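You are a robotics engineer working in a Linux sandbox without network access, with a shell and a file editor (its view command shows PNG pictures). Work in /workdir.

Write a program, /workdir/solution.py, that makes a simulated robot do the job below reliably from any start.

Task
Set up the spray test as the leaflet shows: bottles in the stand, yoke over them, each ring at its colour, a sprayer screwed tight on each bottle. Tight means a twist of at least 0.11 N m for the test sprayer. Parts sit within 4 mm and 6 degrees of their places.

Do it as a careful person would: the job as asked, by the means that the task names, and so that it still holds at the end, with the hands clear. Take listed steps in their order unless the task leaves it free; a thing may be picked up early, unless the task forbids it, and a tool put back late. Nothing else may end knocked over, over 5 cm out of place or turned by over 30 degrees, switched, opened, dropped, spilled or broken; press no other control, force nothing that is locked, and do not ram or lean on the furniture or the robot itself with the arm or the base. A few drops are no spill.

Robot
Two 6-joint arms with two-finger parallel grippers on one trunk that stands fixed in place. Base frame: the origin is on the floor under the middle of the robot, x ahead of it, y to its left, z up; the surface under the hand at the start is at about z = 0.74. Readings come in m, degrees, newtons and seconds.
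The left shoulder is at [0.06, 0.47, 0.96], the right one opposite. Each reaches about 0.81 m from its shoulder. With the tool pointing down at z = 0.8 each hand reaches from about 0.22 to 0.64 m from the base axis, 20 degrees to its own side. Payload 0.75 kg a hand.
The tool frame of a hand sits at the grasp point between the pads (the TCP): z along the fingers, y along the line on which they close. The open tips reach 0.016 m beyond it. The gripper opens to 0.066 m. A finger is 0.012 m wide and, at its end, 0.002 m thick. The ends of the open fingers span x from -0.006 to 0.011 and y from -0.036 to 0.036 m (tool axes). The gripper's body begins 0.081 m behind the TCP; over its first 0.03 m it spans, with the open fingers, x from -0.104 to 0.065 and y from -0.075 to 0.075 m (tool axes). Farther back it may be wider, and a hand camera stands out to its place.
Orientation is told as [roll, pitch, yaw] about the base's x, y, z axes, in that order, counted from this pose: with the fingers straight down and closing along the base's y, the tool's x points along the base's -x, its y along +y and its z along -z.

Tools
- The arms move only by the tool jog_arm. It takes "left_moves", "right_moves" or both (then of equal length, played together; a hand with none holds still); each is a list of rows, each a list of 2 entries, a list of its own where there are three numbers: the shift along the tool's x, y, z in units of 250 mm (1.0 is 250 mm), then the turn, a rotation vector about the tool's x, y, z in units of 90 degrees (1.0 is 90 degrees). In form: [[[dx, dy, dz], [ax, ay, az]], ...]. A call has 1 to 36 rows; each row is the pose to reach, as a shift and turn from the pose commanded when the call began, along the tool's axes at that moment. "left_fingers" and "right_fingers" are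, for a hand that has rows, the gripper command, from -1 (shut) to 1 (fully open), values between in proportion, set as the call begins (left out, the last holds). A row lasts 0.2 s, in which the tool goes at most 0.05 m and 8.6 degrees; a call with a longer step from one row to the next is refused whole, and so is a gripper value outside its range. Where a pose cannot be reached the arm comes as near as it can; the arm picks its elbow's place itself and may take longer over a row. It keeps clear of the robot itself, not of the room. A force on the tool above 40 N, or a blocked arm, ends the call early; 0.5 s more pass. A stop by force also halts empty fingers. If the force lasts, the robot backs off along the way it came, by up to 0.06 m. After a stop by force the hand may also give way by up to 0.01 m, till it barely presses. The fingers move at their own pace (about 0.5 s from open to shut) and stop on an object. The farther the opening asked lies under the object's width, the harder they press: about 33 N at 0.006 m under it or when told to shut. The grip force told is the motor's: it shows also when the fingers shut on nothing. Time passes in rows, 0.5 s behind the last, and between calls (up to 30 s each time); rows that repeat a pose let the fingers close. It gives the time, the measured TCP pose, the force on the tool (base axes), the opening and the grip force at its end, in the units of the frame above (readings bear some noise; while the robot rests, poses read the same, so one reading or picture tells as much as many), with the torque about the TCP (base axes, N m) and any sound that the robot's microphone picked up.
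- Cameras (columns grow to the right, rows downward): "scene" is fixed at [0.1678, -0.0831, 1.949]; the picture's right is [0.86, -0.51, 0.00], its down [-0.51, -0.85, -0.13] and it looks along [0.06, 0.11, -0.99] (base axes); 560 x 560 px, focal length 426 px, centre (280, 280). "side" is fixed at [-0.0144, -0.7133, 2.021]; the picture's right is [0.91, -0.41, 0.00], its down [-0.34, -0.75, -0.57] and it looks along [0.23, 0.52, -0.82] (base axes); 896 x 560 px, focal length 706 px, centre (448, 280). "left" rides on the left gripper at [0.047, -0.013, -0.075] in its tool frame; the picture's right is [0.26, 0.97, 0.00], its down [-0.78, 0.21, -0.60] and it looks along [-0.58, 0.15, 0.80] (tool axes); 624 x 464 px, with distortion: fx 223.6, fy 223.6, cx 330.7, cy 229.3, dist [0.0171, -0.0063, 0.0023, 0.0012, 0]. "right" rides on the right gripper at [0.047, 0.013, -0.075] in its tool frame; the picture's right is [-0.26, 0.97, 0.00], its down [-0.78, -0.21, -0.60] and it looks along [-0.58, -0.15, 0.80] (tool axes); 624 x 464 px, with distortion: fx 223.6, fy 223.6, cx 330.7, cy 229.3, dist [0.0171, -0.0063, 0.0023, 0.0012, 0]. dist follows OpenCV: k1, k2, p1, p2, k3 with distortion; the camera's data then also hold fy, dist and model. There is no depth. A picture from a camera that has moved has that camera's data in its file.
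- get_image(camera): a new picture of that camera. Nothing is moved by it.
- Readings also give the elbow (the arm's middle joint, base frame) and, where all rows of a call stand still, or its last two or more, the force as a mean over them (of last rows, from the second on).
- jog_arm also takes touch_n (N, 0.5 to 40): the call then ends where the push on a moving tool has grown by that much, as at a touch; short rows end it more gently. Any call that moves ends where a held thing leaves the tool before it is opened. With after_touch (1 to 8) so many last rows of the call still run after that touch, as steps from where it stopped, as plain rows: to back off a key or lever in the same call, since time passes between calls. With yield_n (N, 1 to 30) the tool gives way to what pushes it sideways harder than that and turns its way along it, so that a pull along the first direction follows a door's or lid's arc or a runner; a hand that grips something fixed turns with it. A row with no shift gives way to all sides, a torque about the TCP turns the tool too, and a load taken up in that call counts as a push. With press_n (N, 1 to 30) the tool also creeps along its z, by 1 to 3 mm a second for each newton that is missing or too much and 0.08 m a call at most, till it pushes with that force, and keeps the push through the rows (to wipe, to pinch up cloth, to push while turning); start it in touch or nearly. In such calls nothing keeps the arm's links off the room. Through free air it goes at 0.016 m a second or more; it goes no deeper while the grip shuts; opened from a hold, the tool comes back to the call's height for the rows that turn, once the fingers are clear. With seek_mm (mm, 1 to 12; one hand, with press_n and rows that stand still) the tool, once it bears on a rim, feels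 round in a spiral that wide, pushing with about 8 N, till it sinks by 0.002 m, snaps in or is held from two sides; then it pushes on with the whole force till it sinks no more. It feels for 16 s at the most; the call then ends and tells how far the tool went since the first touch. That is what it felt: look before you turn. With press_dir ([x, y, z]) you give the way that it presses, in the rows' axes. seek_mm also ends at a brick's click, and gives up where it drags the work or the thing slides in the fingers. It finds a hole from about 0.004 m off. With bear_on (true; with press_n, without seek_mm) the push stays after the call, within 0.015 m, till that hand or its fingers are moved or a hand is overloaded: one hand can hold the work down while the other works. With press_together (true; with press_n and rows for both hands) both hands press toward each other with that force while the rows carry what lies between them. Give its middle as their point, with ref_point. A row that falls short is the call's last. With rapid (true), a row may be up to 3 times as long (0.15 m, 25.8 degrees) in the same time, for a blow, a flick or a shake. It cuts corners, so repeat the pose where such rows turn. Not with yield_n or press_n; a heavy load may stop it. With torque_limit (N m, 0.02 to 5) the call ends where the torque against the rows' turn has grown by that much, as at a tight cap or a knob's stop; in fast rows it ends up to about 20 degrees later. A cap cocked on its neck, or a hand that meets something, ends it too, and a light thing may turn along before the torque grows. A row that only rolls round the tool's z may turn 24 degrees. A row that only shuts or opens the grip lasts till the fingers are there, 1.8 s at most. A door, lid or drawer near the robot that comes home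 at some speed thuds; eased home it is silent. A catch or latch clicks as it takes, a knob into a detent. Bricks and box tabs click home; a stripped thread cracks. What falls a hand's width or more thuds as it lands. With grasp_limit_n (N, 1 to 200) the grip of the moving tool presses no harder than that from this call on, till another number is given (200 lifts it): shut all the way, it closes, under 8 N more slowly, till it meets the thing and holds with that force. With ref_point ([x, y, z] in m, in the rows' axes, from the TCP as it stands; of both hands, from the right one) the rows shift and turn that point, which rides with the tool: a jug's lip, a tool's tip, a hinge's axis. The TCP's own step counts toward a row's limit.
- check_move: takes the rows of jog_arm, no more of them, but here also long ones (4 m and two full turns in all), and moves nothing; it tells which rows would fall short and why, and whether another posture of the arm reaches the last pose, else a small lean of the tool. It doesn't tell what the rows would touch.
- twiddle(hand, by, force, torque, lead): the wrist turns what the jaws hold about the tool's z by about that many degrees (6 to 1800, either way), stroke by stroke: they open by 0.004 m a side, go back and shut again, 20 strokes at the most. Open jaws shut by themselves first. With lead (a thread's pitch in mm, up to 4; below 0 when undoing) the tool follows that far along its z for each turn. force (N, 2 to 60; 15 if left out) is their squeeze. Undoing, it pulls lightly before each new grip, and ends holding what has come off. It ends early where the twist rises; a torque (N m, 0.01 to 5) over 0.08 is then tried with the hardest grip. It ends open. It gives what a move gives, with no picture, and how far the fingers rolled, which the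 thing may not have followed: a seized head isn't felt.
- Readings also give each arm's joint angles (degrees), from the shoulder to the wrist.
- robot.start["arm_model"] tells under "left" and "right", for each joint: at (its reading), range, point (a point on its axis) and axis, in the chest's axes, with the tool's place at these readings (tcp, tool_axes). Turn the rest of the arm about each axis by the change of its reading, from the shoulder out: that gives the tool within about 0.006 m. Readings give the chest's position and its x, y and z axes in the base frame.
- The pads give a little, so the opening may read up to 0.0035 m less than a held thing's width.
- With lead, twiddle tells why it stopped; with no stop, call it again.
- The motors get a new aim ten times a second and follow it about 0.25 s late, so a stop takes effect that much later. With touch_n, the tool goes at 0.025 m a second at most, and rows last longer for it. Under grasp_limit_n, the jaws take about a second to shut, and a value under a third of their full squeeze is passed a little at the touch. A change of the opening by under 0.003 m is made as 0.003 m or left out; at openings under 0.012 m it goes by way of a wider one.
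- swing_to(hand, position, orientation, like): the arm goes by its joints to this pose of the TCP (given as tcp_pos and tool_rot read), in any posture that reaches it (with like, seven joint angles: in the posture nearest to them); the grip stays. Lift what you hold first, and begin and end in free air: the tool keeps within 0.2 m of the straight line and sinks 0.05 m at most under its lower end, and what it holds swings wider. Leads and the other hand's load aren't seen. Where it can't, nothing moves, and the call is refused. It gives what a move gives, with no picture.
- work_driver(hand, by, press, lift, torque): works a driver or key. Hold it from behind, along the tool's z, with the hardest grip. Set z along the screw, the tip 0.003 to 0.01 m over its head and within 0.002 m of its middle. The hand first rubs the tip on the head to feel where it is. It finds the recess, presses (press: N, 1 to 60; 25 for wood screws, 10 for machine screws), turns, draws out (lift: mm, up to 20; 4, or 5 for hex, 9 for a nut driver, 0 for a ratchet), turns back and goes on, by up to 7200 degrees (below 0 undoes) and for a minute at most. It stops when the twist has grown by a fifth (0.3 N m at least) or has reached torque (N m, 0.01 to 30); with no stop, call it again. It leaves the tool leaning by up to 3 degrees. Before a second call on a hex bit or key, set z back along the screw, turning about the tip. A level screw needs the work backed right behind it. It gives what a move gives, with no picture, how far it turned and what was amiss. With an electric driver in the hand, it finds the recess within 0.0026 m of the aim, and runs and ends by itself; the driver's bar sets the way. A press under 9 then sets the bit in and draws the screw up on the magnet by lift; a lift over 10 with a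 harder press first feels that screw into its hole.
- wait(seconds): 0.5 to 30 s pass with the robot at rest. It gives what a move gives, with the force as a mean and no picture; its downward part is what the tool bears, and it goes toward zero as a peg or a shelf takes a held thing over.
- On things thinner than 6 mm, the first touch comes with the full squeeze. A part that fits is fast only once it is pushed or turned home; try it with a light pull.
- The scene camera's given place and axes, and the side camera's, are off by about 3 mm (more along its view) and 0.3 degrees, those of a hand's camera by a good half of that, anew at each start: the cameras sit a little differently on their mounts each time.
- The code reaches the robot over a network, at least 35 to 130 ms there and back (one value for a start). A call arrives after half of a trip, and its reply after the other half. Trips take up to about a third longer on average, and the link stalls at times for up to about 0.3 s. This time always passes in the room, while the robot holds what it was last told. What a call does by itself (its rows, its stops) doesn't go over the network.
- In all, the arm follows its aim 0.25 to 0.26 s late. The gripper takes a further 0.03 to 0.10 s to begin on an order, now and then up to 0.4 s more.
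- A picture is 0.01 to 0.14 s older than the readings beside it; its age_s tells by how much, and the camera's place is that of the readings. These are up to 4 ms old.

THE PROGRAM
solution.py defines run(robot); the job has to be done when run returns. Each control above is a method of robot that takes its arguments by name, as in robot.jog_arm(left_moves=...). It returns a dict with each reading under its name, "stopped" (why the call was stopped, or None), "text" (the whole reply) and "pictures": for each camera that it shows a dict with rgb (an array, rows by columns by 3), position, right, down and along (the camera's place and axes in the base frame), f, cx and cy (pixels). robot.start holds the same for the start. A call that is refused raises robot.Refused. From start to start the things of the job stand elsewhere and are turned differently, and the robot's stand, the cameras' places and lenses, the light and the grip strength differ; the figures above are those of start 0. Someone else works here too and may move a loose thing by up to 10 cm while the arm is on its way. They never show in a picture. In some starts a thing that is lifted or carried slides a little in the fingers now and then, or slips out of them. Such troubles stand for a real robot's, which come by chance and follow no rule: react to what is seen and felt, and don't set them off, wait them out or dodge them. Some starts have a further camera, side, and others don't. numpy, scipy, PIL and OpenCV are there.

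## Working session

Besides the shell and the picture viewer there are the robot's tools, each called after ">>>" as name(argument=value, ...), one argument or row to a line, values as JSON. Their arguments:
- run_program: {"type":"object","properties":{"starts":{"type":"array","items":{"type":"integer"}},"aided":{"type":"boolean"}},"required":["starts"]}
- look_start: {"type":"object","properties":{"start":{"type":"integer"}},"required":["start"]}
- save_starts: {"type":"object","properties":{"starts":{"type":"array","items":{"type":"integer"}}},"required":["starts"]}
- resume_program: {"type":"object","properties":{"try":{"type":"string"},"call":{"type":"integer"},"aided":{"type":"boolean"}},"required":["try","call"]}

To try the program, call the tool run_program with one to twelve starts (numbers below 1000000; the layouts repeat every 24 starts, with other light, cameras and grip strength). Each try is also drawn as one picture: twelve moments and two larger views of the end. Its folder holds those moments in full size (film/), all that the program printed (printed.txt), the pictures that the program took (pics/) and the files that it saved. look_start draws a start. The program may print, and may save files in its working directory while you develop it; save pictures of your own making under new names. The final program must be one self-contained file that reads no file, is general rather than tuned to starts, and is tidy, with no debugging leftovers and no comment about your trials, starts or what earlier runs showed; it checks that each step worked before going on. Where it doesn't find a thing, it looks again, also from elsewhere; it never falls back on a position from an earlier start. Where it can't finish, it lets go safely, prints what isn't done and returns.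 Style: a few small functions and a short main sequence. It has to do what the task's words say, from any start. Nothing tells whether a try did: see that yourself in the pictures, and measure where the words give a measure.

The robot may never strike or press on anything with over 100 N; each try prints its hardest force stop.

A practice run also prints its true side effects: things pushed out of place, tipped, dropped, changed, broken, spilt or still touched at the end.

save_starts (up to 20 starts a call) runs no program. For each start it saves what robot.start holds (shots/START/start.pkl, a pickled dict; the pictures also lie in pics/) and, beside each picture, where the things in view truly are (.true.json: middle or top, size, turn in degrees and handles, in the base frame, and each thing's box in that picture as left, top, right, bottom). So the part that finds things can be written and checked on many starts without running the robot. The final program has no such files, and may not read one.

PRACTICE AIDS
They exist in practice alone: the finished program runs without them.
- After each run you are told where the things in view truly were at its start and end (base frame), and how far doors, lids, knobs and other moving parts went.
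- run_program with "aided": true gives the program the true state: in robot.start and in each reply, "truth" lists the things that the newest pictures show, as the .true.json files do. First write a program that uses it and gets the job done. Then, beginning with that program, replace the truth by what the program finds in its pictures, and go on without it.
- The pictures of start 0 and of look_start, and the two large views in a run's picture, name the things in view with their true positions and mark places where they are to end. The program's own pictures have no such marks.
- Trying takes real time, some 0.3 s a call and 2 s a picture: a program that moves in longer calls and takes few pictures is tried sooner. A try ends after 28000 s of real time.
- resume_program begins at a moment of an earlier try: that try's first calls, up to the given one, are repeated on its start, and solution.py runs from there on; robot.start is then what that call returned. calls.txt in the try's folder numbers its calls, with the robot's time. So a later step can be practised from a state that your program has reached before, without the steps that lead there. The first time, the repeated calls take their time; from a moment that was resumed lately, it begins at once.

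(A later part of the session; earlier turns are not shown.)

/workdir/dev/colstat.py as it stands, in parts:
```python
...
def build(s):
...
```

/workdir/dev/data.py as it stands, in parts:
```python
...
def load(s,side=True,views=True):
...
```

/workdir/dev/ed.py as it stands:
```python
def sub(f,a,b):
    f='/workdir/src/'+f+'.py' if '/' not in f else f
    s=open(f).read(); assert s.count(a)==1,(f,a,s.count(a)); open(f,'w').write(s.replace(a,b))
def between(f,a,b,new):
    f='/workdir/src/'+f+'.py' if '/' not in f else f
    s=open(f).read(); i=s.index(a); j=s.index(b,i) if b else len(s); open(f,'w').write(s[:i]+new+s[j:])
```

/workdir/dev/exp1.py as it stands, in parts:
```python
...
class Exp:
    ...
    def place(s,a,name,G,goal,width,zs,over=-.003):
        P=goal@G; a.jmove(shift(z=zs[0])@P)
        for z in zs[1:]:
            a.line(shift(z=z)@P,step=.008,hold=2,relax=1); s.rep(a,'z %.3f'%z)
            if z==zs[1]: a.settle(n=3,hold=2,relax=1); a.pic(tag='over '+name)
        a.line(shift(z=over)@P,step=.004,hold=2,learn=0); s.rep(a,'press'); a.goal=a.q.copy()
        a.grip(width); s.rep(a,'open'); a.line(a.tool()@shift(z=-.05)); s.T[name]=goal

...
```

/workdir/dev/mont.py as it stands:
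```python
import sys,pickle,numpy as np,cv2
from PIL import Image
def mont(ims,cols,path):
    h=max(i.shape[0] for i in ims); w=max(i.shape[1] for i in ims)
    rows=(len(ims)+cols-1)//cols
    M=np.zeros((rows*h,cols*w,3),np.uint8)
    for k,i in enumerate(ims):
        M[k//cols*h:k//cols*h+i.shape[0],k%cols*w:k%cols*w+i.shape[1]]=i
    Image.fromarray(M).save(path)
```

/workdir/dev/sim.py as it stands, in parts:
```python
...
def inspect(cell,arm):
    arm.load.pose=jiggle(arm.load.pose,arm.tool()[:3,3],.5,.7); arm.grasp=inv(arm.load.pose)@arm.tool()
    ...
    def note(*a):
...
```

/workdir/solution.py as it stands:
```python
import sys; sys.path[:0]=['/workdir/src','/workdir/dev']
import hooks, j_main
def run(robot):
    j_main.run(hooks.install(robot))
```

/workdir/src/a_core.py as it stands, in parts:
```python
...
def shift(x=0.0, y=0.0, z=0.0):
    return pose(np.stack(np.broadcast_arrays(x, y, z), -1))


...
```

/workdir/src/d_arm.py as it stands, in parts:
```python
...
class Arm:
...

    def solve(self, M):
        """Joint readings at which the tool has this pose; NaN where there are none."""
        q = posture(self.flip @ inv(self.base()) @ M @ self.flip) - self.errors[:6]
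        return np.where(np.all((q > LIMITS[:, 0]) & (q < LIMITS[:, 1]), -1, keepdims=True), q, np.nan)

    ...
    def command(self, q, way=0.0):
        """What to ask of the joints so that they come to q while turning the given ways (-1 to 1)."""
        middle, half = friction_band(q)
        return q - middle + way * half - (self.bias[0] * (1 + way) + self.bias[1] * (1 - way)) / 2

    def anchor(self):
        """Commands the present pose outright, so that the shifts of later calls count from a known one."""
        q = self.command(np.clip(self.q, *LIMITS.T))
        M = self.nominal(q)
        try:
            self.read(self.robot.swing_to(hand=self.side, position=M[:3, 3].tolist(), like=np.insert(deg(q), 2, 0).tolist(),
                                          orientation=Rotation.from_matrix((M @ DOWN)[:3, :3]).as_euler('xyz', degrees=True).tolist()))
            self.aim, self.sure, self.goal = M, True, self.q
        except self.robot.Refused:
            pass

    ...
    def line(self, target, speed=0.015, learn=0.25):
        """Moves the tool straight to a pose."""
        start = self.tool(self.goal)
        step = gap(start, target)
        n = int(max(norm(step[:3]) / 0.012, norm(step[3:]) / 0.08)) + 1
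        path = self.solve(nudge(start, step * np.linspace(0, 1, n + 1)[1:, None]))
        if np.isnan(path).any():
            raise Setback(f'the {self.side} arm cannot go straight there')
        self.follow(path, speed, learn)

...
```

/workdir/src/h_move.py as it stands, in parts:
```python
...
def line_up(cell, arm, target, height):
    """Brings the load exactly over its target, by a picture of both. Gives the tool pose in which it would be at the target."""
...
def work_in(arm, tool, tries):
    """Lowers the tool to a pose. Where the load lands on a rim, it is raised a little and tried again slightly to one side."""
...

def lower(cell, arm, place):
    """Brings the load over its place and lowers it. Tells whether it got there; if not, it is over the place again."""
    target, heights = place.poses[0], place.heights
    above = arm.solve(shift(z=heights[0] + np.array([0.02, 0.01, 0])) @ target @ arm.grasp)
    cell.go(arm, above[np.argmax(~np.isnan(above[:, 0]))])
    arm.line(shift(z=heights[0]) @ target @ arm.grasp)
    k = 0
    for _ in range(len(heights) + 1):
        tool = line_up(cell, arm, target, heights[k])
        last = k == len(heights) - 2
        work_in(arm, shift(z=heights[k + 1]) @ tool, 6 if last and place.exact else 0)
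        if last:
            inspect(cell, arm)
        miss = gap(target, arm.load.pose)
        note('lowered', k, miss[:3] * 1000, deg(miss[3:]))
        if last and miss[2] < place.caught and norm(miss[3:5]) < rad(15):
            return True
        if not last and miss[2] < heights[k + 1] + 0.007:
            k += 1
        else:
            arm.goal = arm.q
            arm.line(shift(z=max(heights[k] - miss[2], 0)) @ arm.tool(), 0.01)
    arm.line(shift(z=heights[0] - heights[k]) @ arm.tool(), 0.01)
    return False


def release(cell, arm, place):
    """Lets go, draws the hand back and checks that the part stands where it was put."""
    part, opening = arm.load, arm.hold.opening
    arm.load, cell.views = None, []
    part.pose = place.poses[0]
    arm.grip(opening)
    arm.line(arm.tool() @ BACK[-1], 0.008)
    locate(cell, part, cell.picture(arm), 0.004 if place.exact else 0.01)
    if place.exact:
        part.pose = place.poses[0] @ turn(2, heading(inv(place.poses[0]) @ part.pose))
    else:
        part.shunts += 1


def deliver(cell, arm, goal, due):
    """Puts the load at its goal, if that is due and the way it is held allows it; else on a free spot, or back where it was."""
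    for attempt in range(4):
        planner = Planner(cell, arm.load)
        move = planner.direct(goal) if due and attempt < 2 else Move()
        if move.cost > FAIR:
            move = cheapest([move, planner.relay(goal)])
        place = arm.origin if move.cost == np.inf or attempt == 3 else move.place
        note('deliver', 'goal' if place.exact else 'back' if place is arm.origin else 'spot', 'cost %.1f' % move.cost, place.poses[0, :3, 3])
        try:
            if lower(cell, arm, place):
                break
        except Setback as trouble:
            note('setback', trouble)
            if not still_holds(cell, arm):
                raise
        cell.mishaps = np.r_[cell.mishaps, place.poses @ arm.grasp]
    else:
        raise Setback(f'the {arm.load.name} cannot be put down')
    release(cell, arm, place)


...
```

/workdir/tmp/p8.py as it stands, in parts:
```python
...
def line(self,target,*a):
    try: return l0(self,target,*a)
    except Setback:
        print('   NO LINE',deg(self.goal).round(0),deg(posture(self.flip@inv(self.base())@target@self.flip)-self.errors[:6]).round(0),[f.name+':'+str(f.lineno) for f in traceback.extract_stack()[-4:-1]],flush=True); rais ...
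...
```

```bash
cd /workdir; python - <<'E'
import pickle
s=pickle.load(open('shots/0/start.pkl','rb'))
m=s['arm_model']['right']
print(m['at'],m['range'])
E
```

```text
[52.46, 19.32, 0.0, 70.02, -0.03, 91.36, 52.46] [[-175.0, 175.0], [-104.0, 70.0], [0.0, 0.0], [2.0, 178.0], [-175.0, 175.0], [-105.0, 126.0], [-175.0, 175.0]]
```

```bash
cd /workdir; export OMP_NUM_THREADS=1 OPENBLAS_NUM_THREADS=1; PYTHONPATH=dev python - <<'E'
from ed import *
sub('d_arm','''    def solve(self, M):
        """Joint readings at which the tool has this pose; NaN where there are none."""''','''    def solve(self, M, slack=0.0):
        """Joint readings at which the tool has this pose; NaN where there are none within slack of the limits."""''')
sub('d_arm','(q > LIMITS[:, 0]) & (q < LIMITS[:, 1])','(q > LIMITS[:, 0] - slack) & (q < LIMITS[:, 1] + slack)')
sub('d_arm','np.linspace(0, 1, n + 1)[1:, None]))','np.linspace(0, 1, n + 1)[1:, None]), rad(2.5))')
sub('d_arm','q = self.command(np.clip(self.q, *LIMITS.T))','q = self.command(self.q)')
between('h_move','def lower(cell, arm, place):','def release','''def back_out(arm, target, height):
    """Lifts the load straight up to a height over its target, if it is below that."""
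    miss = gap(target, arm.load.pose)
    if norm(miss[:2]) < 0.03 and miss[2] < height:
        arm.goal = arm.q
        arm.line(shift(z=height - miss[2]) @ arm.tool(), 0.01)


def lower(cell, arm, place):
    """Brings the load over its place and lowers it. Tells whether it got there."""
    target, heights = place.poses[0], place.heights
    above = arm.solve(shift(z=heights[0] + np.array([0.02, 0.01, 0])) @ target @ arm.grasp)
    cell.go(arm, above[np.argmax(~np.isnan(above[:, 0]))])
    arm.line(shift(z=heights[0]) @ target @ arm.grasp)
    k = 0
    for _ in range(len(heights) + 1):
        tool = line_up(cell, arm, target, heights[k])
        last = k == len(heights) - 2
        work_in(arm, shift(z=heights[k + 1]) @ tool, 6 if last and place.exact else 0)
        if last:
            inspect(cell, arm)
        miss = gap(target, arm.load.pose)
        note('lowered', k, miss[:3] * 1000, deg(miss[3:]))
        if last and miss[2] < place.caught and norm(miss[3:5]) < rad(15):
            return True
        if not last and miss[2] < heights[k + 1] + 0.007:
            k += 1
        else:
            back_out(arm, target, heights[k])
    return False


''')
sub('h_move','''        cell.mishaps = np.r_[cell.mishaps, place.poses @ arm.grasp]
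''','''        cell.mishaps = np.r_[cell.mishaps, place.poses @ arm.grasp]
        back_out(arm, place.poses[0], place.heights[0])
''')
E
python dev/sim.py 3 18
```

```text
3 ok 21s calls 348  Br:1.1 Bl:0.9 Bl:1.0 Bl:0.7 Yl:0.9 br:2.1 rr:1.6 gr:1.8 yr:1.6 Sr:2.6@l16 Sr2:3.1@r16 Sr1:3.3@l0 Sr1:5.7@r0
18 ok 24s calls 443  Bl:1.2 Bl:0.9 Bl:0.9 Bl:0.7 Yl:0.9 br:4.5~ bl:1.5 rr:2.8 !Sr4:9.4~ gr:2.5 !Sl4:7.3~ yr:1.9 Sl2:2.5@l24 Sr2:3.6@l48@r40@r48@l32 Sl1:2.7@l0 Sr1:3.0@l24
```

>>> run_program(
  starts=[42,44,26,38],
)

```text
start 42: the program ran to its end; ended at 1479 s after 680 calls; force stops 0; side effects: none; picture: runs/027_start42/film.png
truly, at the start (base frame, m): neck yoke middle [0.559, 0.356, 0.76], turned -113.0 degrees; square test bottle middle [0.378, 0.495, 0.797], turned -26.0 degrees; blue lane ring middle [0.355, -0.286, 0.745], turned -40.0 degrees; square test bottle middle [0.378, 0.349, 0.797], turned -159.0 degrees; red lane ring middle [0.348, -0.082, 0.745], turned -120.0 degrees; square test bottle middle [0.378, 0.271, 0.797], turned 141.0 degrees; green lane ring middle [0.435, -0.404, 0.745], turned -58.0 degrees; square test bottle middle [0.351, 0.17, 0.797], turned -157.0 degrees; yellow lane ring middle [0.42, -0.22, 0.745], turned -91.0 degrees; test sprayer middle [0.403, -0.079, 0.757], turned -21.0 degrees; test sprayer middle [0.416, -0.199, 0.774], turned -36.0 degrees; test sprayer middle [0.513, -0.253, 0.837], turned -90.0 degrees; test sprayer middle [0.453, -0.359, 0.755], turned 175.0 degrees
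truly, at the end (base frame, m): neck yoke middle [0.491, 0.08, 0.853], turned -90.0 degrees; square test bottle middle [0.436, 0.134, 0.807], turned -92.0 degrees; blue lane ring middle [0.545, 0.134, 0.844], turned 51.0 degrees; square test bottle middle [0.544, 0.134, 0.807], turned 178.0 degrees; red lane ring middle [0.544, 0.026, 0.844], turned -114.0 degrees; square test bottle middle [0.436, 0.026, 0.807], turned 88.0 degrees; green lane ring middle [0.436, 0.134, 0.844], turned -117.0 degrees; square test bottle middle [0.544, 0.026, 0.807], turned 88.0 degrees; yellow lane ring middle [0.437, 0.026, 0.844], turned 34.0 degrees; test sprayer middle [0.439, 0.032, 0.837], turned 150.0 degrees; test sprayer middle [0.543, 0.127, 0.837], turned -10.0 degrees; test sprayer middle [0.544, 0.033, 0.837], turned 177.0 degrees; test sprayer middle [0.442, 0.137, 0.837], turned 116.0 degrees
Setback: the sprayer is not where it should be
Setback: the fingers do not get around the sprayer
The spray test is set up.

start 44: the program ran to its end; ended at 1410 s after 662 calls; force stops 0; side effects: none; picture: runs/027_start44/film.png
truly, at the start (base frame, m): neck yoke middle [0.544, 0.307, 0.76], turned -95.0 degrees; square test bottle middle [0.381, 0.439, 0.797], turned 129.0 degrees; blue lane ring middle [0.365, -0.224, 0.745], turned 104.0 degrees; square test bottle middle [0.373, 0.343, 0.797], turned -54.0 degrees; red lane ring middle [0.452, -0.202, 0.745], turned -5.0 degrees; square test bottle middle [0.406, 0.267, 0.797], turned -92.0 degrees; green lane ring middle [0.364, -0.52, 0.745], turned -133.0 degrees; square test bottle middle [0.408, 0.196, 0.797], turned 21.0 degrees; yellow lane ring middle [0.416, -0.305, 0.745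], turned 116.0 degrees; test sprayer middle [0.603, -0.249, 0.757], turned 88.0 degrees; test sprayer middle [0.513, -0.297, 0.837], turned -90.0 degrees; test sprayer middle [0.513, -0.353, 0.837], turned -90.0 degrees; test sprayer middle [0.578, -0.411, 0.757], turned -73.0 degrees
truly, at the end (base frame, m): neck yoke middle [0.491, -0.02, 0.853], turned -90.0 degrees; square test bottle middle [0.436, 0.034, 0.807], turned 178.0 degrees; blue lane ring middle [0.544, 0.034, 0.844], turned -161.0 degrees; square test bottle middle [0.436, -0.074, 0.807], turned 87.0 degrees; red lane ring middle [0.544, -0.073, 0.844], turned 5.0 degrees; square test bottle middle [0.544, 0.034, 0.807], turned 88.0 degrees; green lane ring middle [0.436, 0.034, 0.844], turned 36.0 degrees; square test bottle middle [0.544, -0.074, 0.807], turned -92.0 degrees; yellow lane ring middle [0.437, -0.074, 0.844], turned 126.0 degrees; test sprayer middle [0.442, 0.031, 0.837], turned 66.0 degrees; test sprayer middle [0.54, -0.068, 0.837], turned -144.0 degrees; test sprayer middle [0.542, 0.041, 0.837], turned -168.0 degrees; test sprayer middle [0.436, -0.067, 0.837], turned 178.0 degrees
Setback: the fingers do not get around the sprayer
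Setback: the sprayer is not where it should be
The spray test is set up.

start 26: the program ran to its end; ended at 1488 s after 700 calls; force stops 0; side effects: none; picture: runs/027_start26/film.png
truly, at the start (base frame, m): neck yoke middle [0.501, 0.356, 0.76], turned -179.0 degrees; square test bottle middle [0.234, 0.49, 0.797], turned 128.0 degrees; blue lane ring middle [0.237, -0.334, 0.745], turned -61.0 degrees; square test bottle middle [0.264, 0.409, 0.797], turned -100.0 degrees; red lane ring middle [0.295, -0.229, 0.745], turned 91.0 degrees; square test bottle middle [0.32, 0.309, 0.797], turned -55.0 degrees; green lane ring middle [0.24, -0.5, 0.745], turned -59.0 degrees; square test bottle middle [0.242, 0.199, 0.797], turned -71.0 degrees; yellow lane ring middle [0.222, -0.191, 0.745], turned 53.0 degrees; test sprayer middle [0.245, -0.21, 0.757], turned 54.0 degrees; test sprayer middle [0.449, -0.266, 0.754], turned 0.0 degrees; test sprayer middle [0.363, -0.303, 0.837], turned -90.0 degrees; test sprayer middle [0.247, -0.404, 0.756], turned -42.0 degrees; leaflet middle [0.664, 0.01, 0.873], turned -97.0 degrees
truly, at the end (base frame, m): neck yoke middle [0.341, 0.03, 0.853], turned -90.0 degrees; square test bottle middle [0.287, 0.084, 0.807], turned 90.0 degrees; blue lane ring middle [0.395, 0.084, 0.844], turned -128.0 degrees; square test bottle middle [0.286, -0.024, 0.807], turned 178.0 degrees; red lane ring middle [0.395, -0.024, 0.844], turned 175.0 degrees; square test bottle middle [0.395, 0.084, 0.807], turned -90.0 degrees; green lane ring middle [0.287, 0.084, 0.844], turned 156.0 degrees; yellow lane ring middle [0.287, -0.024, 0.844], turned -40.0 degrees; test sprayer middle [0.288, -0.017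, 0.837], turned 161.0 degrees; test sprayer middle [0.293, 0.087, 0.837], turned 111.0 degrees; test sprayer middle [0.401, 0.08, 0.837], turned 61.0 degrees; test sprayer middle [0.394, -0.018, 0.837], turned -172.0 degrees
Setback: the sprayer is not where it should be
The spray test is set up.

start 38: the program ran to its end; ended at 1505 s after 728 calls; force stops 0; side effects: none; picture: runs/027_start38/film.png
truly, at the start (base frame, m): neck yoke middle [0.393, 0.325, 0.76], turned -103.0 degrees; square test bottle middle [0.282, 0.534, 0.797], turned 119.0 degrees; blue lane ring middle [0.27, -0.34, 0.745], turned 165.0 degrees; square test bottle middle [0.249, 0.403, 0.797], turned 177.0 degrees; red lane ring middle [0.222, -0.176, 0.745], turned 55.0 degrees; square test bottle middle [0.245, 0.294, 0.797], turned -80.0 degrees; green lane ring middle [0.28, -0.414, 0.745], turned 144.0 degrees; square test bottle middle [0.215, 0.178, 0.797], turned 77.0 degrees; yellow lane ring middle [0.206, -0.262, 0.745], turned -92.0 degrees; test sprayer middle [0.365, -0.135, 0.771], turned -139.0 degrees; test sprayer middle [0.461, -0.254, 0.757], turned 101.0 degrees; test sprayer middle [0.345, -0.318, 0.757], turned 75.0 degrees; test sprayer middle [0.382, -0.401, 0.757], turned 12.0 degrees; leaflet middle [0.654, 0.061, 0.873], turned -88.0 degrees
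truly, at the end (base frame, m): neck yoke middle [0.339, 0.029, 0.853], turned -90.0 degrees; square test bottle middle [0.286, -0.024, 0.807], turned -3.0 degrees; blue lane ring middle [0.393, 0.083, 0.844], turned 72.0 degrees; red lane ring middle [0.393, -0.024, 0.844], turned -70.0 degrees; square test bottle middle [0.394, -0.024, 0.807], turned 178.0 degrees; green lane ring middle [0.285, 0.083, 0.844], turned -39.0 degrees; square test bottle middle [0.286, 0.084, 0.807], turned 178.0 degrees; yellow lane ring middle [0.285, -0.024, 0.844], turned 155.0 degrees; test sprayer middle [0.286, -0.031, 0.837], turned -2.0 degrees; test sprayer middle [0.391, -0.017, 0.837], turned -159.0 degrees; test sprayer middle [0.393, 0.091, 0.837], turned -172.0 degrees; test sprayer middle [0.293, 0.082, 0.837], turned 75.0 degrees
Setback: the right arm was stopped: stopped in row 8 (right hand): the held thing left the tool; the commanded pose is now the measured one
Setback: the right arm was stopped: stopped in row 8 (right hand): the held thing left the tool; the commanded pose is now the measured one
Setback: the right arm was stopped: stopped in row 4 (right hand): the held thing left the tool; the commanded pose is now the measured one
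Setback: the sprayer cannot be put down
The spray test is set up.
```

```bash
cd /workdir
cp solution.py dev/stub.py; for s in 42 44; do echo "#### $s"; grep -E "===|SETBACK|setback|cranked|crank (l|r)|!!|peck|deliver (spot|back)|cpu" runs/027_start$s/log.txt | cut -c1-150 | sed 's/ \+/ /g' | grep -v "=== move bottle"; done
```

```text
#### 42
[ 149 336] peck 0 short 13.4
[ 152 341] peck 1 short 12.5
[ 155 346] peck 2 short 12.1
[ 158 352] peck 3 short 11.7
[ 161 357] peck 4 short 11.3
[ 164 362] peck 5 short 10.5
[ 170 370] === move yoke None left grip 0 cost 0.9 tilt 15/15 [0.56 0.36 0.76] [0.49 0.08 0.83]
[ 191 408] === move blue ring blue right grip 0 cost 4.6 tilt 10/10 [ 0.35 -0.29 0.75] [0.33 0.05 0.74]
[ 201 431] deliver spot cost 3.7 [0.33 0.04 0.74]
[ 212 451] === move blue ring blue left grip 0 cost 1.6 tilt 10/10 [0.33 0.04 0.74] [0.54 0.13 0.84]
[ 235 500] === move red ring red right grip 0 cost 3.7 tilt 38/38 [ 0.35 -0.08 0.75] [0.54 0.03 0.84]
[ 257 550] === move sprayer ASIDE right grip 4 cost 10.1 tilt 26/20 [ 0.45 -0.36 0.76] [0.36 0.2 0.76]
[ 267 573] deliver spot cost 7.8 [0.37 0.22 0.76]
[ 280 607] SETBACK the sprayer is not where it should be
[ 295 644] === move green ring green right grip 0 cost 2.5 tilt 38/38 [ 0.43 -0.4 0.75] [0.43 0.13 0.84]
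[ 315 686] === move sprayer ASIDE left grip 4 cost 7.3 tilt 44/60 [ 0.41 -0.2 0.78] [0.49 0.43 0.76]
[ 326 716] deliver spot cost 4.8 [0.56 0.48 0.76]
[ 338 743] === move yellow ring yellow right grip 0 cost 1.8 tilt 20/20 [ 0.42 -0.22 0.75] [0.43 0.03 0.84]
[ 360 793] === move sprayer blue left grip 2 cost 2.7 tilt 1/90 [0.55 0.47 0.76] [0.54 0.13 0.86]
[ 367 813] SETBACK the fingers do not get around the sprayer
[ 381 845] === move sprayer blue left grip 1 cost 2.7 tilt 12/80 [0.55 0.47 0.76] [0.54 0.13 0.86]
[ 403 891] peck 0 short 8.6
[ 409 899] crank left tilt 24 yaw -8 idle 6 steps 109
[ 446 972] cranked 100 True share 0.74 gone 440 turned 452 lean 0.5 [-0.17 0.14 -4.15]
[ 446 972] === move sprayer red right grip 2 cost 3.6 tilt 89/90 [ 0.51 -0.25 0.84] [0.54 0.03 0.86]
[ 473 1028] crank left tilt 32 yaw 179 idle 6 steps 41
[ 493 1077] cranked 40 False share 0.69 gone 170 turned 168 lean 1.0 [-0.06 1.54 -1.07]
[ 493 1077] crank right tilt 48 yaw 11 idle 9 steps 37
[ 511 1120] cranked 36 False share 0.79 gone 135 turned 120 lean 0.4 [ 0.14 -1.34 -1.19]
[ 511 1120] crank left tilt 40 yaw -110 idle 9 steps 53
[ 532 1168] cranked 40 True share 0.82 gone 135 turned 126 lean 0.5 [ 0.64 -0.03 0.28]
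[ 532 1168] crank left tilt 32 yaw 124 idle 6 steps 25
[ 550 1204] cranked 18 True share 0.70 gone 35 turned 36 lean 0.2 [-1.6 0.07 -1.5 ]
[ 550 1204] === move sprayer green left grip 1 cost 3.0 tilt 13/80 [0.39 0.21 0.76] [0.43 0.13 0.86]
[ 577 1255] crank left tilt 0 yaw 118 idle 6 steps 109
[ 613 1328] cranked 99 True share 0.71 gone 455 turned 452 lean 0.7 [-0.43 0.06 -3.81]
[ 613 1328] === move sprayer yellow right grip 1 cost 3.0 tilt 20/80 [ 0.4 -0.08 0.76] [0.43 0.03 0.86]
[ 642 1393] crank left tilt 24 yaw 149 idle 6 steps 109
[ 679 1472] cranked 100 True share 0.71 gone 455 turned 450 lean 0.5 [-0.77 -0.01 -3.85]
[ 680 1479] cpu 48.722728542
#### 44
[ 92 221] === move sprayer ASIDE right grip 1 cost 9.9 tilt 17/20 [ 0.61 -0.25 0.76] [ 0.4 -0.4 0.76]
[ 104 256] deliver spot cost 4.7 [ 0.38 -0.41 0.76]
[ 178 416] === move yoke None left grip 0 cost 1.3 tilt 30/30 [0.54 0.31 0.76] [ 0.49 -0.02 0.83]
[ 198 455] === move blue ring blue right grip 0 cost 2.1 tilt 38/38 [ 0.37 -0.22 0.75] [0.55 0.03 0.84]
[ 220 502] === move red ring red right grip 0 cost 2.0 tilt 20/20 [ 0.46 -0.2 0.75] [ 0.55 -0.07 0.84]
[ 241 541] === move green ring green right grip 0 cost 1.9 tilt 20/20 [ 0.37 -0.52 0.75] [0.44 0.03 0.84]
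[ 261 585] === move yellow ring yellow right grip 0 cost 1.7 tilt 10/10 [ 0.42 -0.31 0.75] [ 0.44 -0.07 0.84]
[ 281 622] === move sprayer blue right grip 2 cost 8.4 tilt 90/45 [ 0.52 -0.35 0.84] [0.37 0.18 0.76]
[ 291 649] deliver spot cost 6.2 [0.37 0.18 0.76]
[ 303 677] === move sprayer blue left grip 2 cost 3.0 tilt 15/90 [0.36 0.19 0.76] [0.55 0.03 0.86]
[ 311 705] SETBACK the fingers do not get around the sprayer
[ 326 735] === move sprayer blue left grip 1 cost 3.0 tilt 19/80 [0.37 0.2 0.76] [0.55 0.03 0.86]
[ 353 787] crank left tilt 32 yaw -165 idle 9 steps 109
[ 387 856] cranked 102 True share 0.98 gone 440 turned 429 lean 1.4 [-0.04 -0.05 -3.18]
[ 387 856] crank left tilt 24 yaw 126 idle 6 steps 25
[ 407 891] cranked 17 True share 0.69 gone 30 turned 23 lean 0.3 [-0.59 -0.13 -0.1 ]
[ 407 891] === move sprayer red right grip 0 cost 2.7 tilt 30/30 [ 0.52 -0.3 0.84] [ 0.55 -0.07 0.86]
[ 431 943] peck 0 short 8.6
[ 437 951] crank right tilt 32 yaw -142 idle 9 steps 109
[ 472 1017] cranked 101 True share 0.89 gone 435 turned 442 lean 1.5 [-0.74 1.02 -3.81]
[ 472 1017] crank right tilt 32 yaw 136 idle 6 steps 25
[ 488 1047] cranked 12 True share 0.72 gone 15 turned 10 lean 0.3 [ 1.29 -0.85 -0.29]
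[ 488 1047] === move sprayer green right grip 1 cost 2.9 tilt 11/80 [ 0.38 -0.43 0.76] [0.44 0.03 0.86]
[ 492 1056] SETBACK the sprayer is not where it should be
[ 504 1081] === move sprayer green right grip 1 cost 3.0 tilt 35/60 [ 0.4 -0.52 0.76] [0.44 0.03 0.86]
[ 527 1134] peck 0 short 6.5
[ 529 1138] peck 1 short 6.3
[ 535 1145] crank left tilt 16 yaw 91 idle 6 steps 109
[ 575 1231] cranked 107 True share 0.87 gone 480 turned 474 lean 0.4 [-0.25 -0.07 -4.36]
[ 575 1231] crank left tilt 16 yaw -24 idle 6 steps 25
[ 591 1259] cranked 13 True share 0.90 gone 10 turned -0 lean 0.5 [-0.1 0.04 -0.07]
[ 591 1259] === move sprayer yellow right grip 2 cost 2.8 tilt 3/90 [ 0.58 -0.41 0.76] [ 0.44 -0.07 0.86]
[ 615 1315] peck 0 short 6.7
[ 617 1319] peck 1 short 6.8
[ 623 1326] crank right tilt 8 yaw -179 idle 6 steps 109
[ 661 1404] cranked 100 True share 0.76 gone 460 turned 451 lean 1.0 [ 0.31 0.05 -3.71]
[ 662 1410] cpu 53.929857385
```

```bash
cd /workdir; for s in 26 38; do echo "#### $s"; grep -E "===|SETBACK|setback|cranked|crank (l|r)|!!|peck|deliver (spot|back)|cpu" runs/027_start$s/log.txt | cut -c1-150 | sed 's/ \+/ /g' | grep -v "=== move bottle"; done
```

```text
#### 26
[ 152 357] peck 0 short 22.2
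[ 154 360] peck 1 short 21.3
[ 156 364] peck 2 short 22.1
[ 158 368] peck 3 short 21.7
[ 160 372] peck 4 short 22.0
[ 162 375] peck 5 short 22.0
[ 174 393] === move yoke None left grip 0 cost 0.8 tilt 0/0 [0.5 0.36 0.76] [0.34 0.03 0.83]
[ 191 428] peck 0 short 21.9
[ 198 438] === move sprayer ASIDE right grip 1 cost 6.2 tilt 6/0 [ 0.25 -0.4 0.76] [ 0.47 -0.41 0.76]
[ 208 462] deliver spot cost 5.0 [ 0.48 -0.42 0.76]
[ 222 491] === move blue ring blue right grip 0 cost 2.5 tilt 30/30 [ 0.24 -0.33 0.75] [0.39 0.09 0.84]
[ 246 546] === move red ring red right grip 0 cost 3.9 tilt 22/23 [ 0.3 -0.23 0.75] [ 0.39 -0.02 0.84]
[ 267 589] === move green ring green right grip 0 cost 1.9 tilt 10/10 [ 0.24 -0.5 0.74] [0.29 0.09 0.84]
[ 287 633] === move yellow ring yellow right grip 0 cost 1.7 tilt 10/10 [ 0.22 -0.19 0.75] [ 0.29 -0.02 0.84]
[ 307 672] === move sprayer blue right grip 0 cost 2.1 tilt 30/30 [ 0.36 -0.3 0.84] [0.39 0.09 0.86]
[ 334 724] crank left tilt 0 yaw 61 idle 6 steps 109
[ 373 808] cranked 104 True share 0.88 gone 465 turned 453 lean 0.6 [-0.92 0.43 -2.41]
[ 373 808] === move sprayer red right grip 1 cost 2.9 tilt 26/70 [ 0.47 -0.43 0.76] [ 0.39 -0.02 0.86]
[ 400 864] crank right tilt 16 yaw -173 idle 6 steps 109
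[ 435 934] cranked 100 True share 0.75 gone 460 turned 451 lean 0.6 [-0.09 0.22 -3.4 ]
[ 435 934] === move sprayer green right grip 1 cost 5.5 tilt 3/0 [ 0.25 -0.21 0.76] [ 0.5 -0.44 0.76]
[ 439 945] SETBACK the sprayer is not where it should be
[ 450 967] === move sprayer green right grip 1 cost 6.1 tilt 18/10 [ 0.45 -0.26 0.75] [ 0.51 -0.4 0.76]
[ 459 986] deliver spot cost 4.7 [ 0.51 -0.4 0.76]
[ 470 1006] === move sprayer green right grip 1 cost 3.0 tilt 34/60 [ 0.5 -0.42 0.76] [0.29 0.09 0.86]
[ 492 1055] peck 0 short 8.9
[ 498 1063] crank left tilt 0 yaw 120 idle 6 steps 109
[ 536 1145] cranked 102 True share 0.70 gone 470 turned 461 lean 0.5 [ 0.35 -0.08 -2.92]
[ 536 1145] === move sprayer yellow right grip 4 cost 6.2 tilt 3/0 [ 0.25 -0.21 0.76] [ 0.51 -0.4 0.76]
[ 547 1171] deliver spot cost 4.3 [ 0.5 -0.32 0.76]
[ 560 1202] === move sprayer yellow right grip 2 cost 2.8 tilt 1/90 [ 0.5 -0.3 0.75] [ 0.29 -0.02 0.86]
[ 617 1316] deliver spot cost 5.6 [ 0.5 -0.32 0.76]
[ 635 1354] === move sprayer yellow right grip 1 cost 3.4 tilt 35/60 [ 0.5 -0.3 0.76] [ 0.29 -0.02 0.86]
[ 663 1410] crank right tilt 0 yaw 164 idle 6 steps 109
[ 699 1481] cranked 102 True share 0.71 gone 460 turned 453 lean 1.1 [-0.2 0.2 -2.6]
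[ 700 1488] cpu 55.26993476
#### 38
[ 158 356] === move yoke None left grip 0 cost 0.7 tilt 0/0 [0.4 0.32 0.76] [0.34 0.03 0.83]
[ 179 393] === move sprayer ASIDE right grip 4 cost 9.4 tilt 28/36 [ 0.35 -0.32 0.76] [ 0.51 -0.46 0.76]
[ 189 416] deliver spot cost 6.6 [ 0.51 -0.46 0.76]
[ 200 441] === move blue ring blue right grip 0 cost 5.0 tilt 0/0 [ 0.27 -0.34 0.75] [ 0.36 -0.49 0.74]
[ 211 462] deliver spot cost 3.8 [ 0.36 -0.49 0.74]
[ 222 480] === move blue ring blue right grip 0 cost 2.1 tilt 30/30 [ 0.36 -0.49 0.74] [0.4 0.08 0.84]
[ 241 514] === move red ring red right grip 0 cost 1.7 tilt 10/10 [ 0.22 -0.18 0.75] [ 0.4 -0.03 0.84]
[ 261 557] === move green ring green right grip 0 cost 1.9 tilt 10/10 [ 0.28 -0.42 0.75] [0.29 0.08 0.84]
[ 282 600] === move yellow ring yellow right grip 0 cost 2.4 tilt 20/20 [ 0.21 -0.26 0.75] [ 0.29 -0.02 0.84]
[ 302 639] === move sprayer blue right grip 1 cost 4.0 tilt 33/60 [ 0.51 -0.44 0.76] [0.4 0.08 0.86]
[ 312 658] deliver spot cost 6.9 [ 0.28 -0.49 0.76]
[ 323 679] === move sprayer blue right grip 1 cost 4.0 tilt 34/60 [ 0.26 -0.48 0.76] [0.4 0.08 0.86]
[ 332 693] deliver spot cost 7.7 [ 0.33 -0.49 0.76]
[ 342 708] === move sprayer blue right grip 1 cost 4.0 tilt 34/60 [ 0.31 -0.48 0.76] [0.4 0.08 0.86]
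[ 368 757] crank left tilt 0 yaw -172 idle 6 steps 109
[ 406 837] cranked 102 True share 0.67 gone 455 turned 450 lean 0.4 [-0.41 0.04 -3.89]
[ 406 837] === move sprayer red right grip 1 cost 3.1 tilt 20/80 [ 0.46 -0.26 0.76] [ 0.4 -0.03 0.86]
[ 432 888] crank right tilt 16 yaw -159 idle 6 steps 109
[ 468 958] cranked 100 True share 0.70 gone 460 turned 450 lean 0.3 [-0.03 -0.07 -3.8 ]
[ 468 958] === move sprayer green right grip 1 cost 4.8 tilt 35/60 [ 0.38 -0.4 0.76] [0.29 0.08 0.86]
[ 491 1010] peck 0 short 8.8
[ 497 1018] crank left tilt 0 yaw 75 idle 6 steps 109
[ 535 1098] cranked 101 True share 0.73 gone 455 turned 450 lean 0.9 [-0.42 -0.08 -3.12]
[ 535 1098] === move sprayer yellow right grip 3 cost 6.2 tilt 14/0 [ 0.37 -0.14 0.77] [ 0.5 -0.33 0.76]
[ 545 1124] !! call 545 stopped in row 8 (right hand): the held thing left the tool; the commanded pose is now the measured one
[ 545 1124] !! call 545 stopped stopped in row 8 (right hand): the held thing left the tool; the commanded pose is now the measured one
[ 546 1124] SETBACK the right arm was stopped: stopped in row 8 (right hand): the held thing left the tool; the commanded pose is now the measured one
[ 559 1152] === move sprayer yellow right grip 4 cost 6.9 tilt 32/36 [ 0.37 -0.14 0.77] [ 0.45 -0.43 0.76]
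[ 567 1170] !! call 567 stopped in row 8 (right hand): the held thing left the tool; the commanded pose is now the measured one
[ 567 1170] !! call 567 stopped stopped in row 8 (right hand): the held thing left the tool; the commanded pose is now the measured one
[ 568 1170] SETBACK the right arm was stopped: stopped in row 8 (right hand): the held thing left the tool; the commanded pose is now the measured one
[ 581 1199] === move sprayer yellow right grip 3 cost 6.6 tilt 17/0 [ 0.38 -0.14 0.78] [ 0.48 -0.42 0.76]
[ 592 1224] !! call 592 stopped in row 4 (right hand): the held thing left the tool; the commanded pose is now the measured one
[ 592 1224] !! call 592 stopped stopped in row 4 (right hand): the held thing left the tool; the commanded pose is now the measured one
[ 592 1224] setback the right arm was stopped: stopped in row 4 (right hand): the held thing left the tool; the commanded pose is now the measured one
[ 593 1225] SETBACK the right arm was stopped: stopped in row 4 (right hand): the held thing left the tool; the commanded pose is now the measured one
[ 606 1255] === move sprayer yellow right grip 4 cost 7.0 tilt 30/60 [ 0.32 -0.23 0.82] [ 0.5 -0.43 0.76]
[ 616 1276] deliver spot cost 5.0 [ 0.5 -0.43 0.76]
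[ 632 1311] setback the sprayer is not to be seen in the hand
[ 633 1313] deliver spot cost 4.4 [ 0.47 -0.48 0.76]
[ 636 1319] setback the sprayer is not to be seen in the hand
[ 636 1319] deliver spot cost 4.4 [ 0.5 -0.46 0.76]
[ 639 1325] setback the sprayer is not to be seen in the hand
[ 640 1326] deliver back cost 4.5 [ 0.31 -0.23 0.8 ]
[ 640 1326] setback the right arm cannot reach there
[ 640 1326] SETBACK the sprayer cannot be put down
[ 655 1361] === move sprayer yellow right grip 1 cost 2.7 tilt 12/80 [ 0.5 -0.49 0.76] [ 0.29 -0.02 0.86]
[ 677 1405] peck 0 short 7.8
[ 679 1408] peck 1 short 8.1
[ 681 1412] peck 2 short 8.0
[ 683 1416] peck 3 short 8.2
[ 689 1423] crank right tilt 0 yaw -1 idle 6 steps 109
[ 727 1499] cranked 101 True share 0.62 gone 455 turned 453 lean 0.5 [-0. -0.77 -3.34]
[ 728 1505] cpu 59.006610549
```

```bash
cd /workdir; L(){ awk -v a=$2 -v b=$3 '{n=$0; gsub(/^\[ */,"",n); split(n,p," "); if(p[1]>=a&&p[1]<=b)print}' runs/$1/log.txt | sed 's/ \+/ /g' | cut -c1-170; }; declare -f L > dev/sh.sh; L 027_start42 133 169 | grep -v "feel miss" ; echo; L 027_start26 137 197 | grep -v "feel miss"
```

```text
[ 133 304] locate bottle share 0.94 0.96 [-0.45 -0.22 0.26] [ 0.05 -0.05 0.13]
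[ 133 304] === move bottle green left grip 0 cost 0.7 tilt 0/0 [0.38 0.5 0.8 ] [0.43 0.13 0.75]
[ 136 311] locate bottle share 0.87 0.87 [ 0.68 -0.43 0.35] [ 0.03 -0.12 0.13]
[ 140 319] shut 24.0 lift 0.02
[ 142 321] inspect bottle share 0.89 width 24.0 slid [ 0.41 0.32 -0.76 -0.16 -0.09 0.24]
[ 142 321] deliver goal cost 0.4 [0.43 0.13 0.75]
[ 146 330] inspect bottle share 0.97 width 24.0 slid [-0.32 0.23 -0.14 -0.06 0.03 -0.54]
[ 146 330] drift share 0.95 count 350 [0.01 0.31 0.28]
[ 146 330] offset [0.01 0.31 0.28] to mend [ 0.24 0.15 -1.23] [-0.16 0.12 -0.43]
[ 149 336] peck 0 short 13.4
[ 152 341] peck 1 short 12.5
[ 155 346] peck 2 short 12.1
[ 158 352] peck 3 short 11.7
[ 161 357] peck 4 short 11.3
[ 164 362] peck 5 short 10.5
[ 167 366] inspect bottle share 0.98 width 23.7 slid [ 1.57 -0.14 10.31 0.5 2.17 -4.73]
[ 167 366] lowered 0 [-0.22 0.33 1.25] [1.17 1.06 4.36]

[ 139 331] locate bottle share 0.78 0.78 [ 0.11 -0.28 -0.4 ] [-0.1 0.1 0.35]
[ 143 338] shut 23.6 lift 0.02
[ 145 340] inspect bottle share 0.78 width 23.6 slid [-0.08 0.41 -1.31 -2.16 -2.14 -0.93]
[ 145 340] deliver goal cost 0.6 [0.29 0.09 0.75]
[ 150 353] inspect bottle share 0.79 width 23.5 slid [ 0.6 0.01 0.38 -0.18 0.12 -0.49]
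[ 150 353] drift share 0.92 count 201 [-0.38 0.1 -0.51]
[ 150 353] offset [-0.38 0.1 -0.51] to mend [ 0.27 -1.58 0.32] [-0.41 0.12 -0.54]
[ 152 357] peck 0 short 22.2
[ 154 360] peck 1 short 21.3
[ 156 364] peck 2 short 22.1
[ 158 368] peck 3 short 21.7
[ 160 372] peck 4 short 22.0
[ 162 375] peck 5 short 22.0
[ 165 379] inspect bottle share 0.66 width 23.6 slid [-1.32 -0.54 -1.21 -2.31 7.16 2.72]
[ 165 379] lowered 0 [-2.65 5.42 23.58] [ 5.38 3.47 -3.34]
[ 167 381] inspect bottle share 0.95 width 23.6 slid [-0.48 0.22 -0.41 3.71 13.72 -3.26]
[ 167 381] drift share 0.95 count 182 [-0.31 -0.14 -0.51]
[ 167 381] offset [-0.31 -0.14 -0.51] to mend [ 22.13 -17.78 -5.06] [-13. -15.37 0.14]
[ 171 389] inspect bottle share 0.94 width 23.6 slid [ 0.7 -0.1 0.12 0.27 0.06 0.36]
[ 171 389] lowered 0 [-1.63 0.04 0.88] [-0.19 0.28 -0.41]
[ 174 393] locate bottle share 0.94 0.94 [-0.92 -0.59 -0.17] [ 0. 0.04 -0.04]
[ 174 393] === move yoke None left grip 0 cost 0.8 tilt 0/0 [0.5 0.36 0.76] [0.34 0.03 0.83]
[ 178 402] locate yoke share 0.94 0.94 [-0.67 0.21 -0.27] [0.17 0.05 0.02]
[ 182 409] shut 19.3 lift 0.02
[ 184 411] inspect yoke share 0.94 width 19.3 slid [ 0.1 0.81 0.2 -0.28 -0.04 0.01]
[ 184 411] deliver goal cost 0.5 [0.34 0.03 0.83]
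[ 188 423] inspect yoke share 0.92 width 19.3 slid [ 0.06 0.26 0.36 0.07 0.06 -0.02]
[ 188 423] drift share 0.00 count 0 [0. 0. 0.]
[ 188 423] drift bottle share 0.00 count 0 [0. 0. 0.]
[ 188 423] drift bottle share 0.00 count 0 [0. 0. 0.]
[ 188 423] drift bottle share 0.00 count 0 [0. 0. 0.]
[ 188 423] drift bottle share 0.00 count 0 [0. 0. 0.]
[ 188 423] offset [0. 0. 0.] to mend [ 0.64 -0.17 2.63] [-0.23 -0.36 -0.2 ]
[ 191 428] peck 0 short 21.9
[ 195 434] inspect yoke share 0.94 width 19.3 slid [ 0.39 0.01 -1.71 1.17 -0.12 -0.33]
[ 195 434] lowered 0 [-0.11 0.29 2.05] [-1.19 -0.07 -0.04]
```

```bash
cd /workdir; . dev/sh.sh; L 027_start42 146 167 | grep "feel miss"; L 027_start26 150 154 | grep "feel miss";  L 027_start26 188 195 | grep "feel miss"; cat dev/shown.py; ls runs/027_start42/shown | wc -l; for s in 42 26; do python - <<E
import re
n=0
for l in open('runs/027_start$s/log.txt'):
    if re.search(r'\] (locate|inspect|cranked)',l):
        n+=1; c=int(l[1:5])
        if 140<=c<=171: print($s,n,c,end='; ')
E
done
```

```text
[ 148 334] feel miss [ 0.26 0.08 -1.62] [0.06 0.06 0.16] force [ 1. -1.1 -0.7]
[ 149 336] feel miss [ 1.75 -2.81 13.38] [-0.78 -0.77 -0.36] force [-5.5 3.5 8.6]
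[ 151 340] feel miss [-0.12 -1.01 4.24] [-0.29 -0.34 0.04] force [0.8 0. 6.1]
[ 152 341] feel miss [ 0.67 -2.39 12.47] [-0.7 -0.69 -0.26] force [-1.5 0. 12.8]
[ 154 345] feel miss [-0.02 -0.95 3.88] [-0.19 -0.32 -0.16] force [-0.9 0. 2. ]
[ 155 346] feel miss [ 2.04 -2.43 12.08] [-0.66 -0.82 -0.24] force [-4.2 2.3 11. ]
[ 157 350] feel miss [ 0.94 -0.12 3.96] [-0.11 -0.27 -0.15] force [-1.6 1.6 5.2]
[ 158 352] feel miss [ 1.52 -2.41 11.66] [-0.66 -0.8 -0.36] force [-1.1 1.3 12.3]
[ 160 355] feel miss [-0.85 -1.48 3.6 ] [-0.35 -0.29 -0.03] force [-0.8 0.1 0.4]
[ 161 357] feel miss [ 0.43 -3.46 11.27] [-0.62 -0.68 -0.18] force [-3.8 2.8 6.4]
[ 163 361] feel miss [ 0.93 -0.12 3.57] [-0.02 -0.44 -0.25] force [-0.1 1.3 2.1]
[ 164 362] feel miss [ 2.55 -1.11 10.5 ] [-0.69 -0.82 0.06] force [ 2.4 -1. 10.1]
[ 166 366] feel miss [ 0.96 -2.08 10.24] [-0.47 -0.46 -0.36] force [-2.2 -0.1 11.3]
[ 152 357] feel miss [ 2.09 -1.1 6.69] [-0.7 -0.43 -0.05] force [ 3.1 -4.2 9. ]
[ 154 360] feel miss [ 3.68 -1.71 8.17] [-0.9 -0.63 0.09] force [ 1.5 -1.5 7.9]
[ 190 426] feel miss [ 1.11 -1.23 4.37] [-0.63 -0.25 0.12] force [1. 2.5 4.9]
[ 191 428] feel miss [ 3.3 -3.87 21.89] [-1.9 -1.3 -0.08] force [-0.1 0.2 16.5]
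[ 193 432] feel miss [-0.25 -0.25 0.48] [0.17 0.04 0.25] force [-1.5 3.6 -2.2]
[ 194 434] feel miss [-0.66 0.93 -0.66] [-0.02 0.04 -0.37] force [-0.5 2.2 -2.9]
"""montage of shown pictures of a run between two call numbers: shown.py dir from to [cols] [scale]"""
import sys,glob,re; sys.path[:0]=['/workdir/dev']
from mont import *
d=sys.argv[1]; a,b=int(sys.argv[2]),int(sys.argv[3]); cols=int(sys.argv[4]) if len(sys.argv)>4 else 3; k=float(sys.argv[5]) if len(sys.argv)>5 else .7
L=[int(l[1:5]) for l in open(d+'/log.txt') if re.match(r'\[.{9}\] (locate|inspect|cranked)',l)]
fs=sorted(glob.glob(d+'/shown/*.jpg'))
ims=[cv2.resize(np.array(Image.open(f)),None,fx=k,fy=k,interpolation=cv2.INTER_AREA) for n,f in zip(L,fs) if a<=n<=b]
mont(ims,cols,'/workdir/tmp/m.png'); print(len(ims))
92
42 17 142; 42 18 146; 42 19 167; 42 20 170; 26 17 145; 26 18 150; 26 19 165; 26 20 167; 26 21 171; 
```

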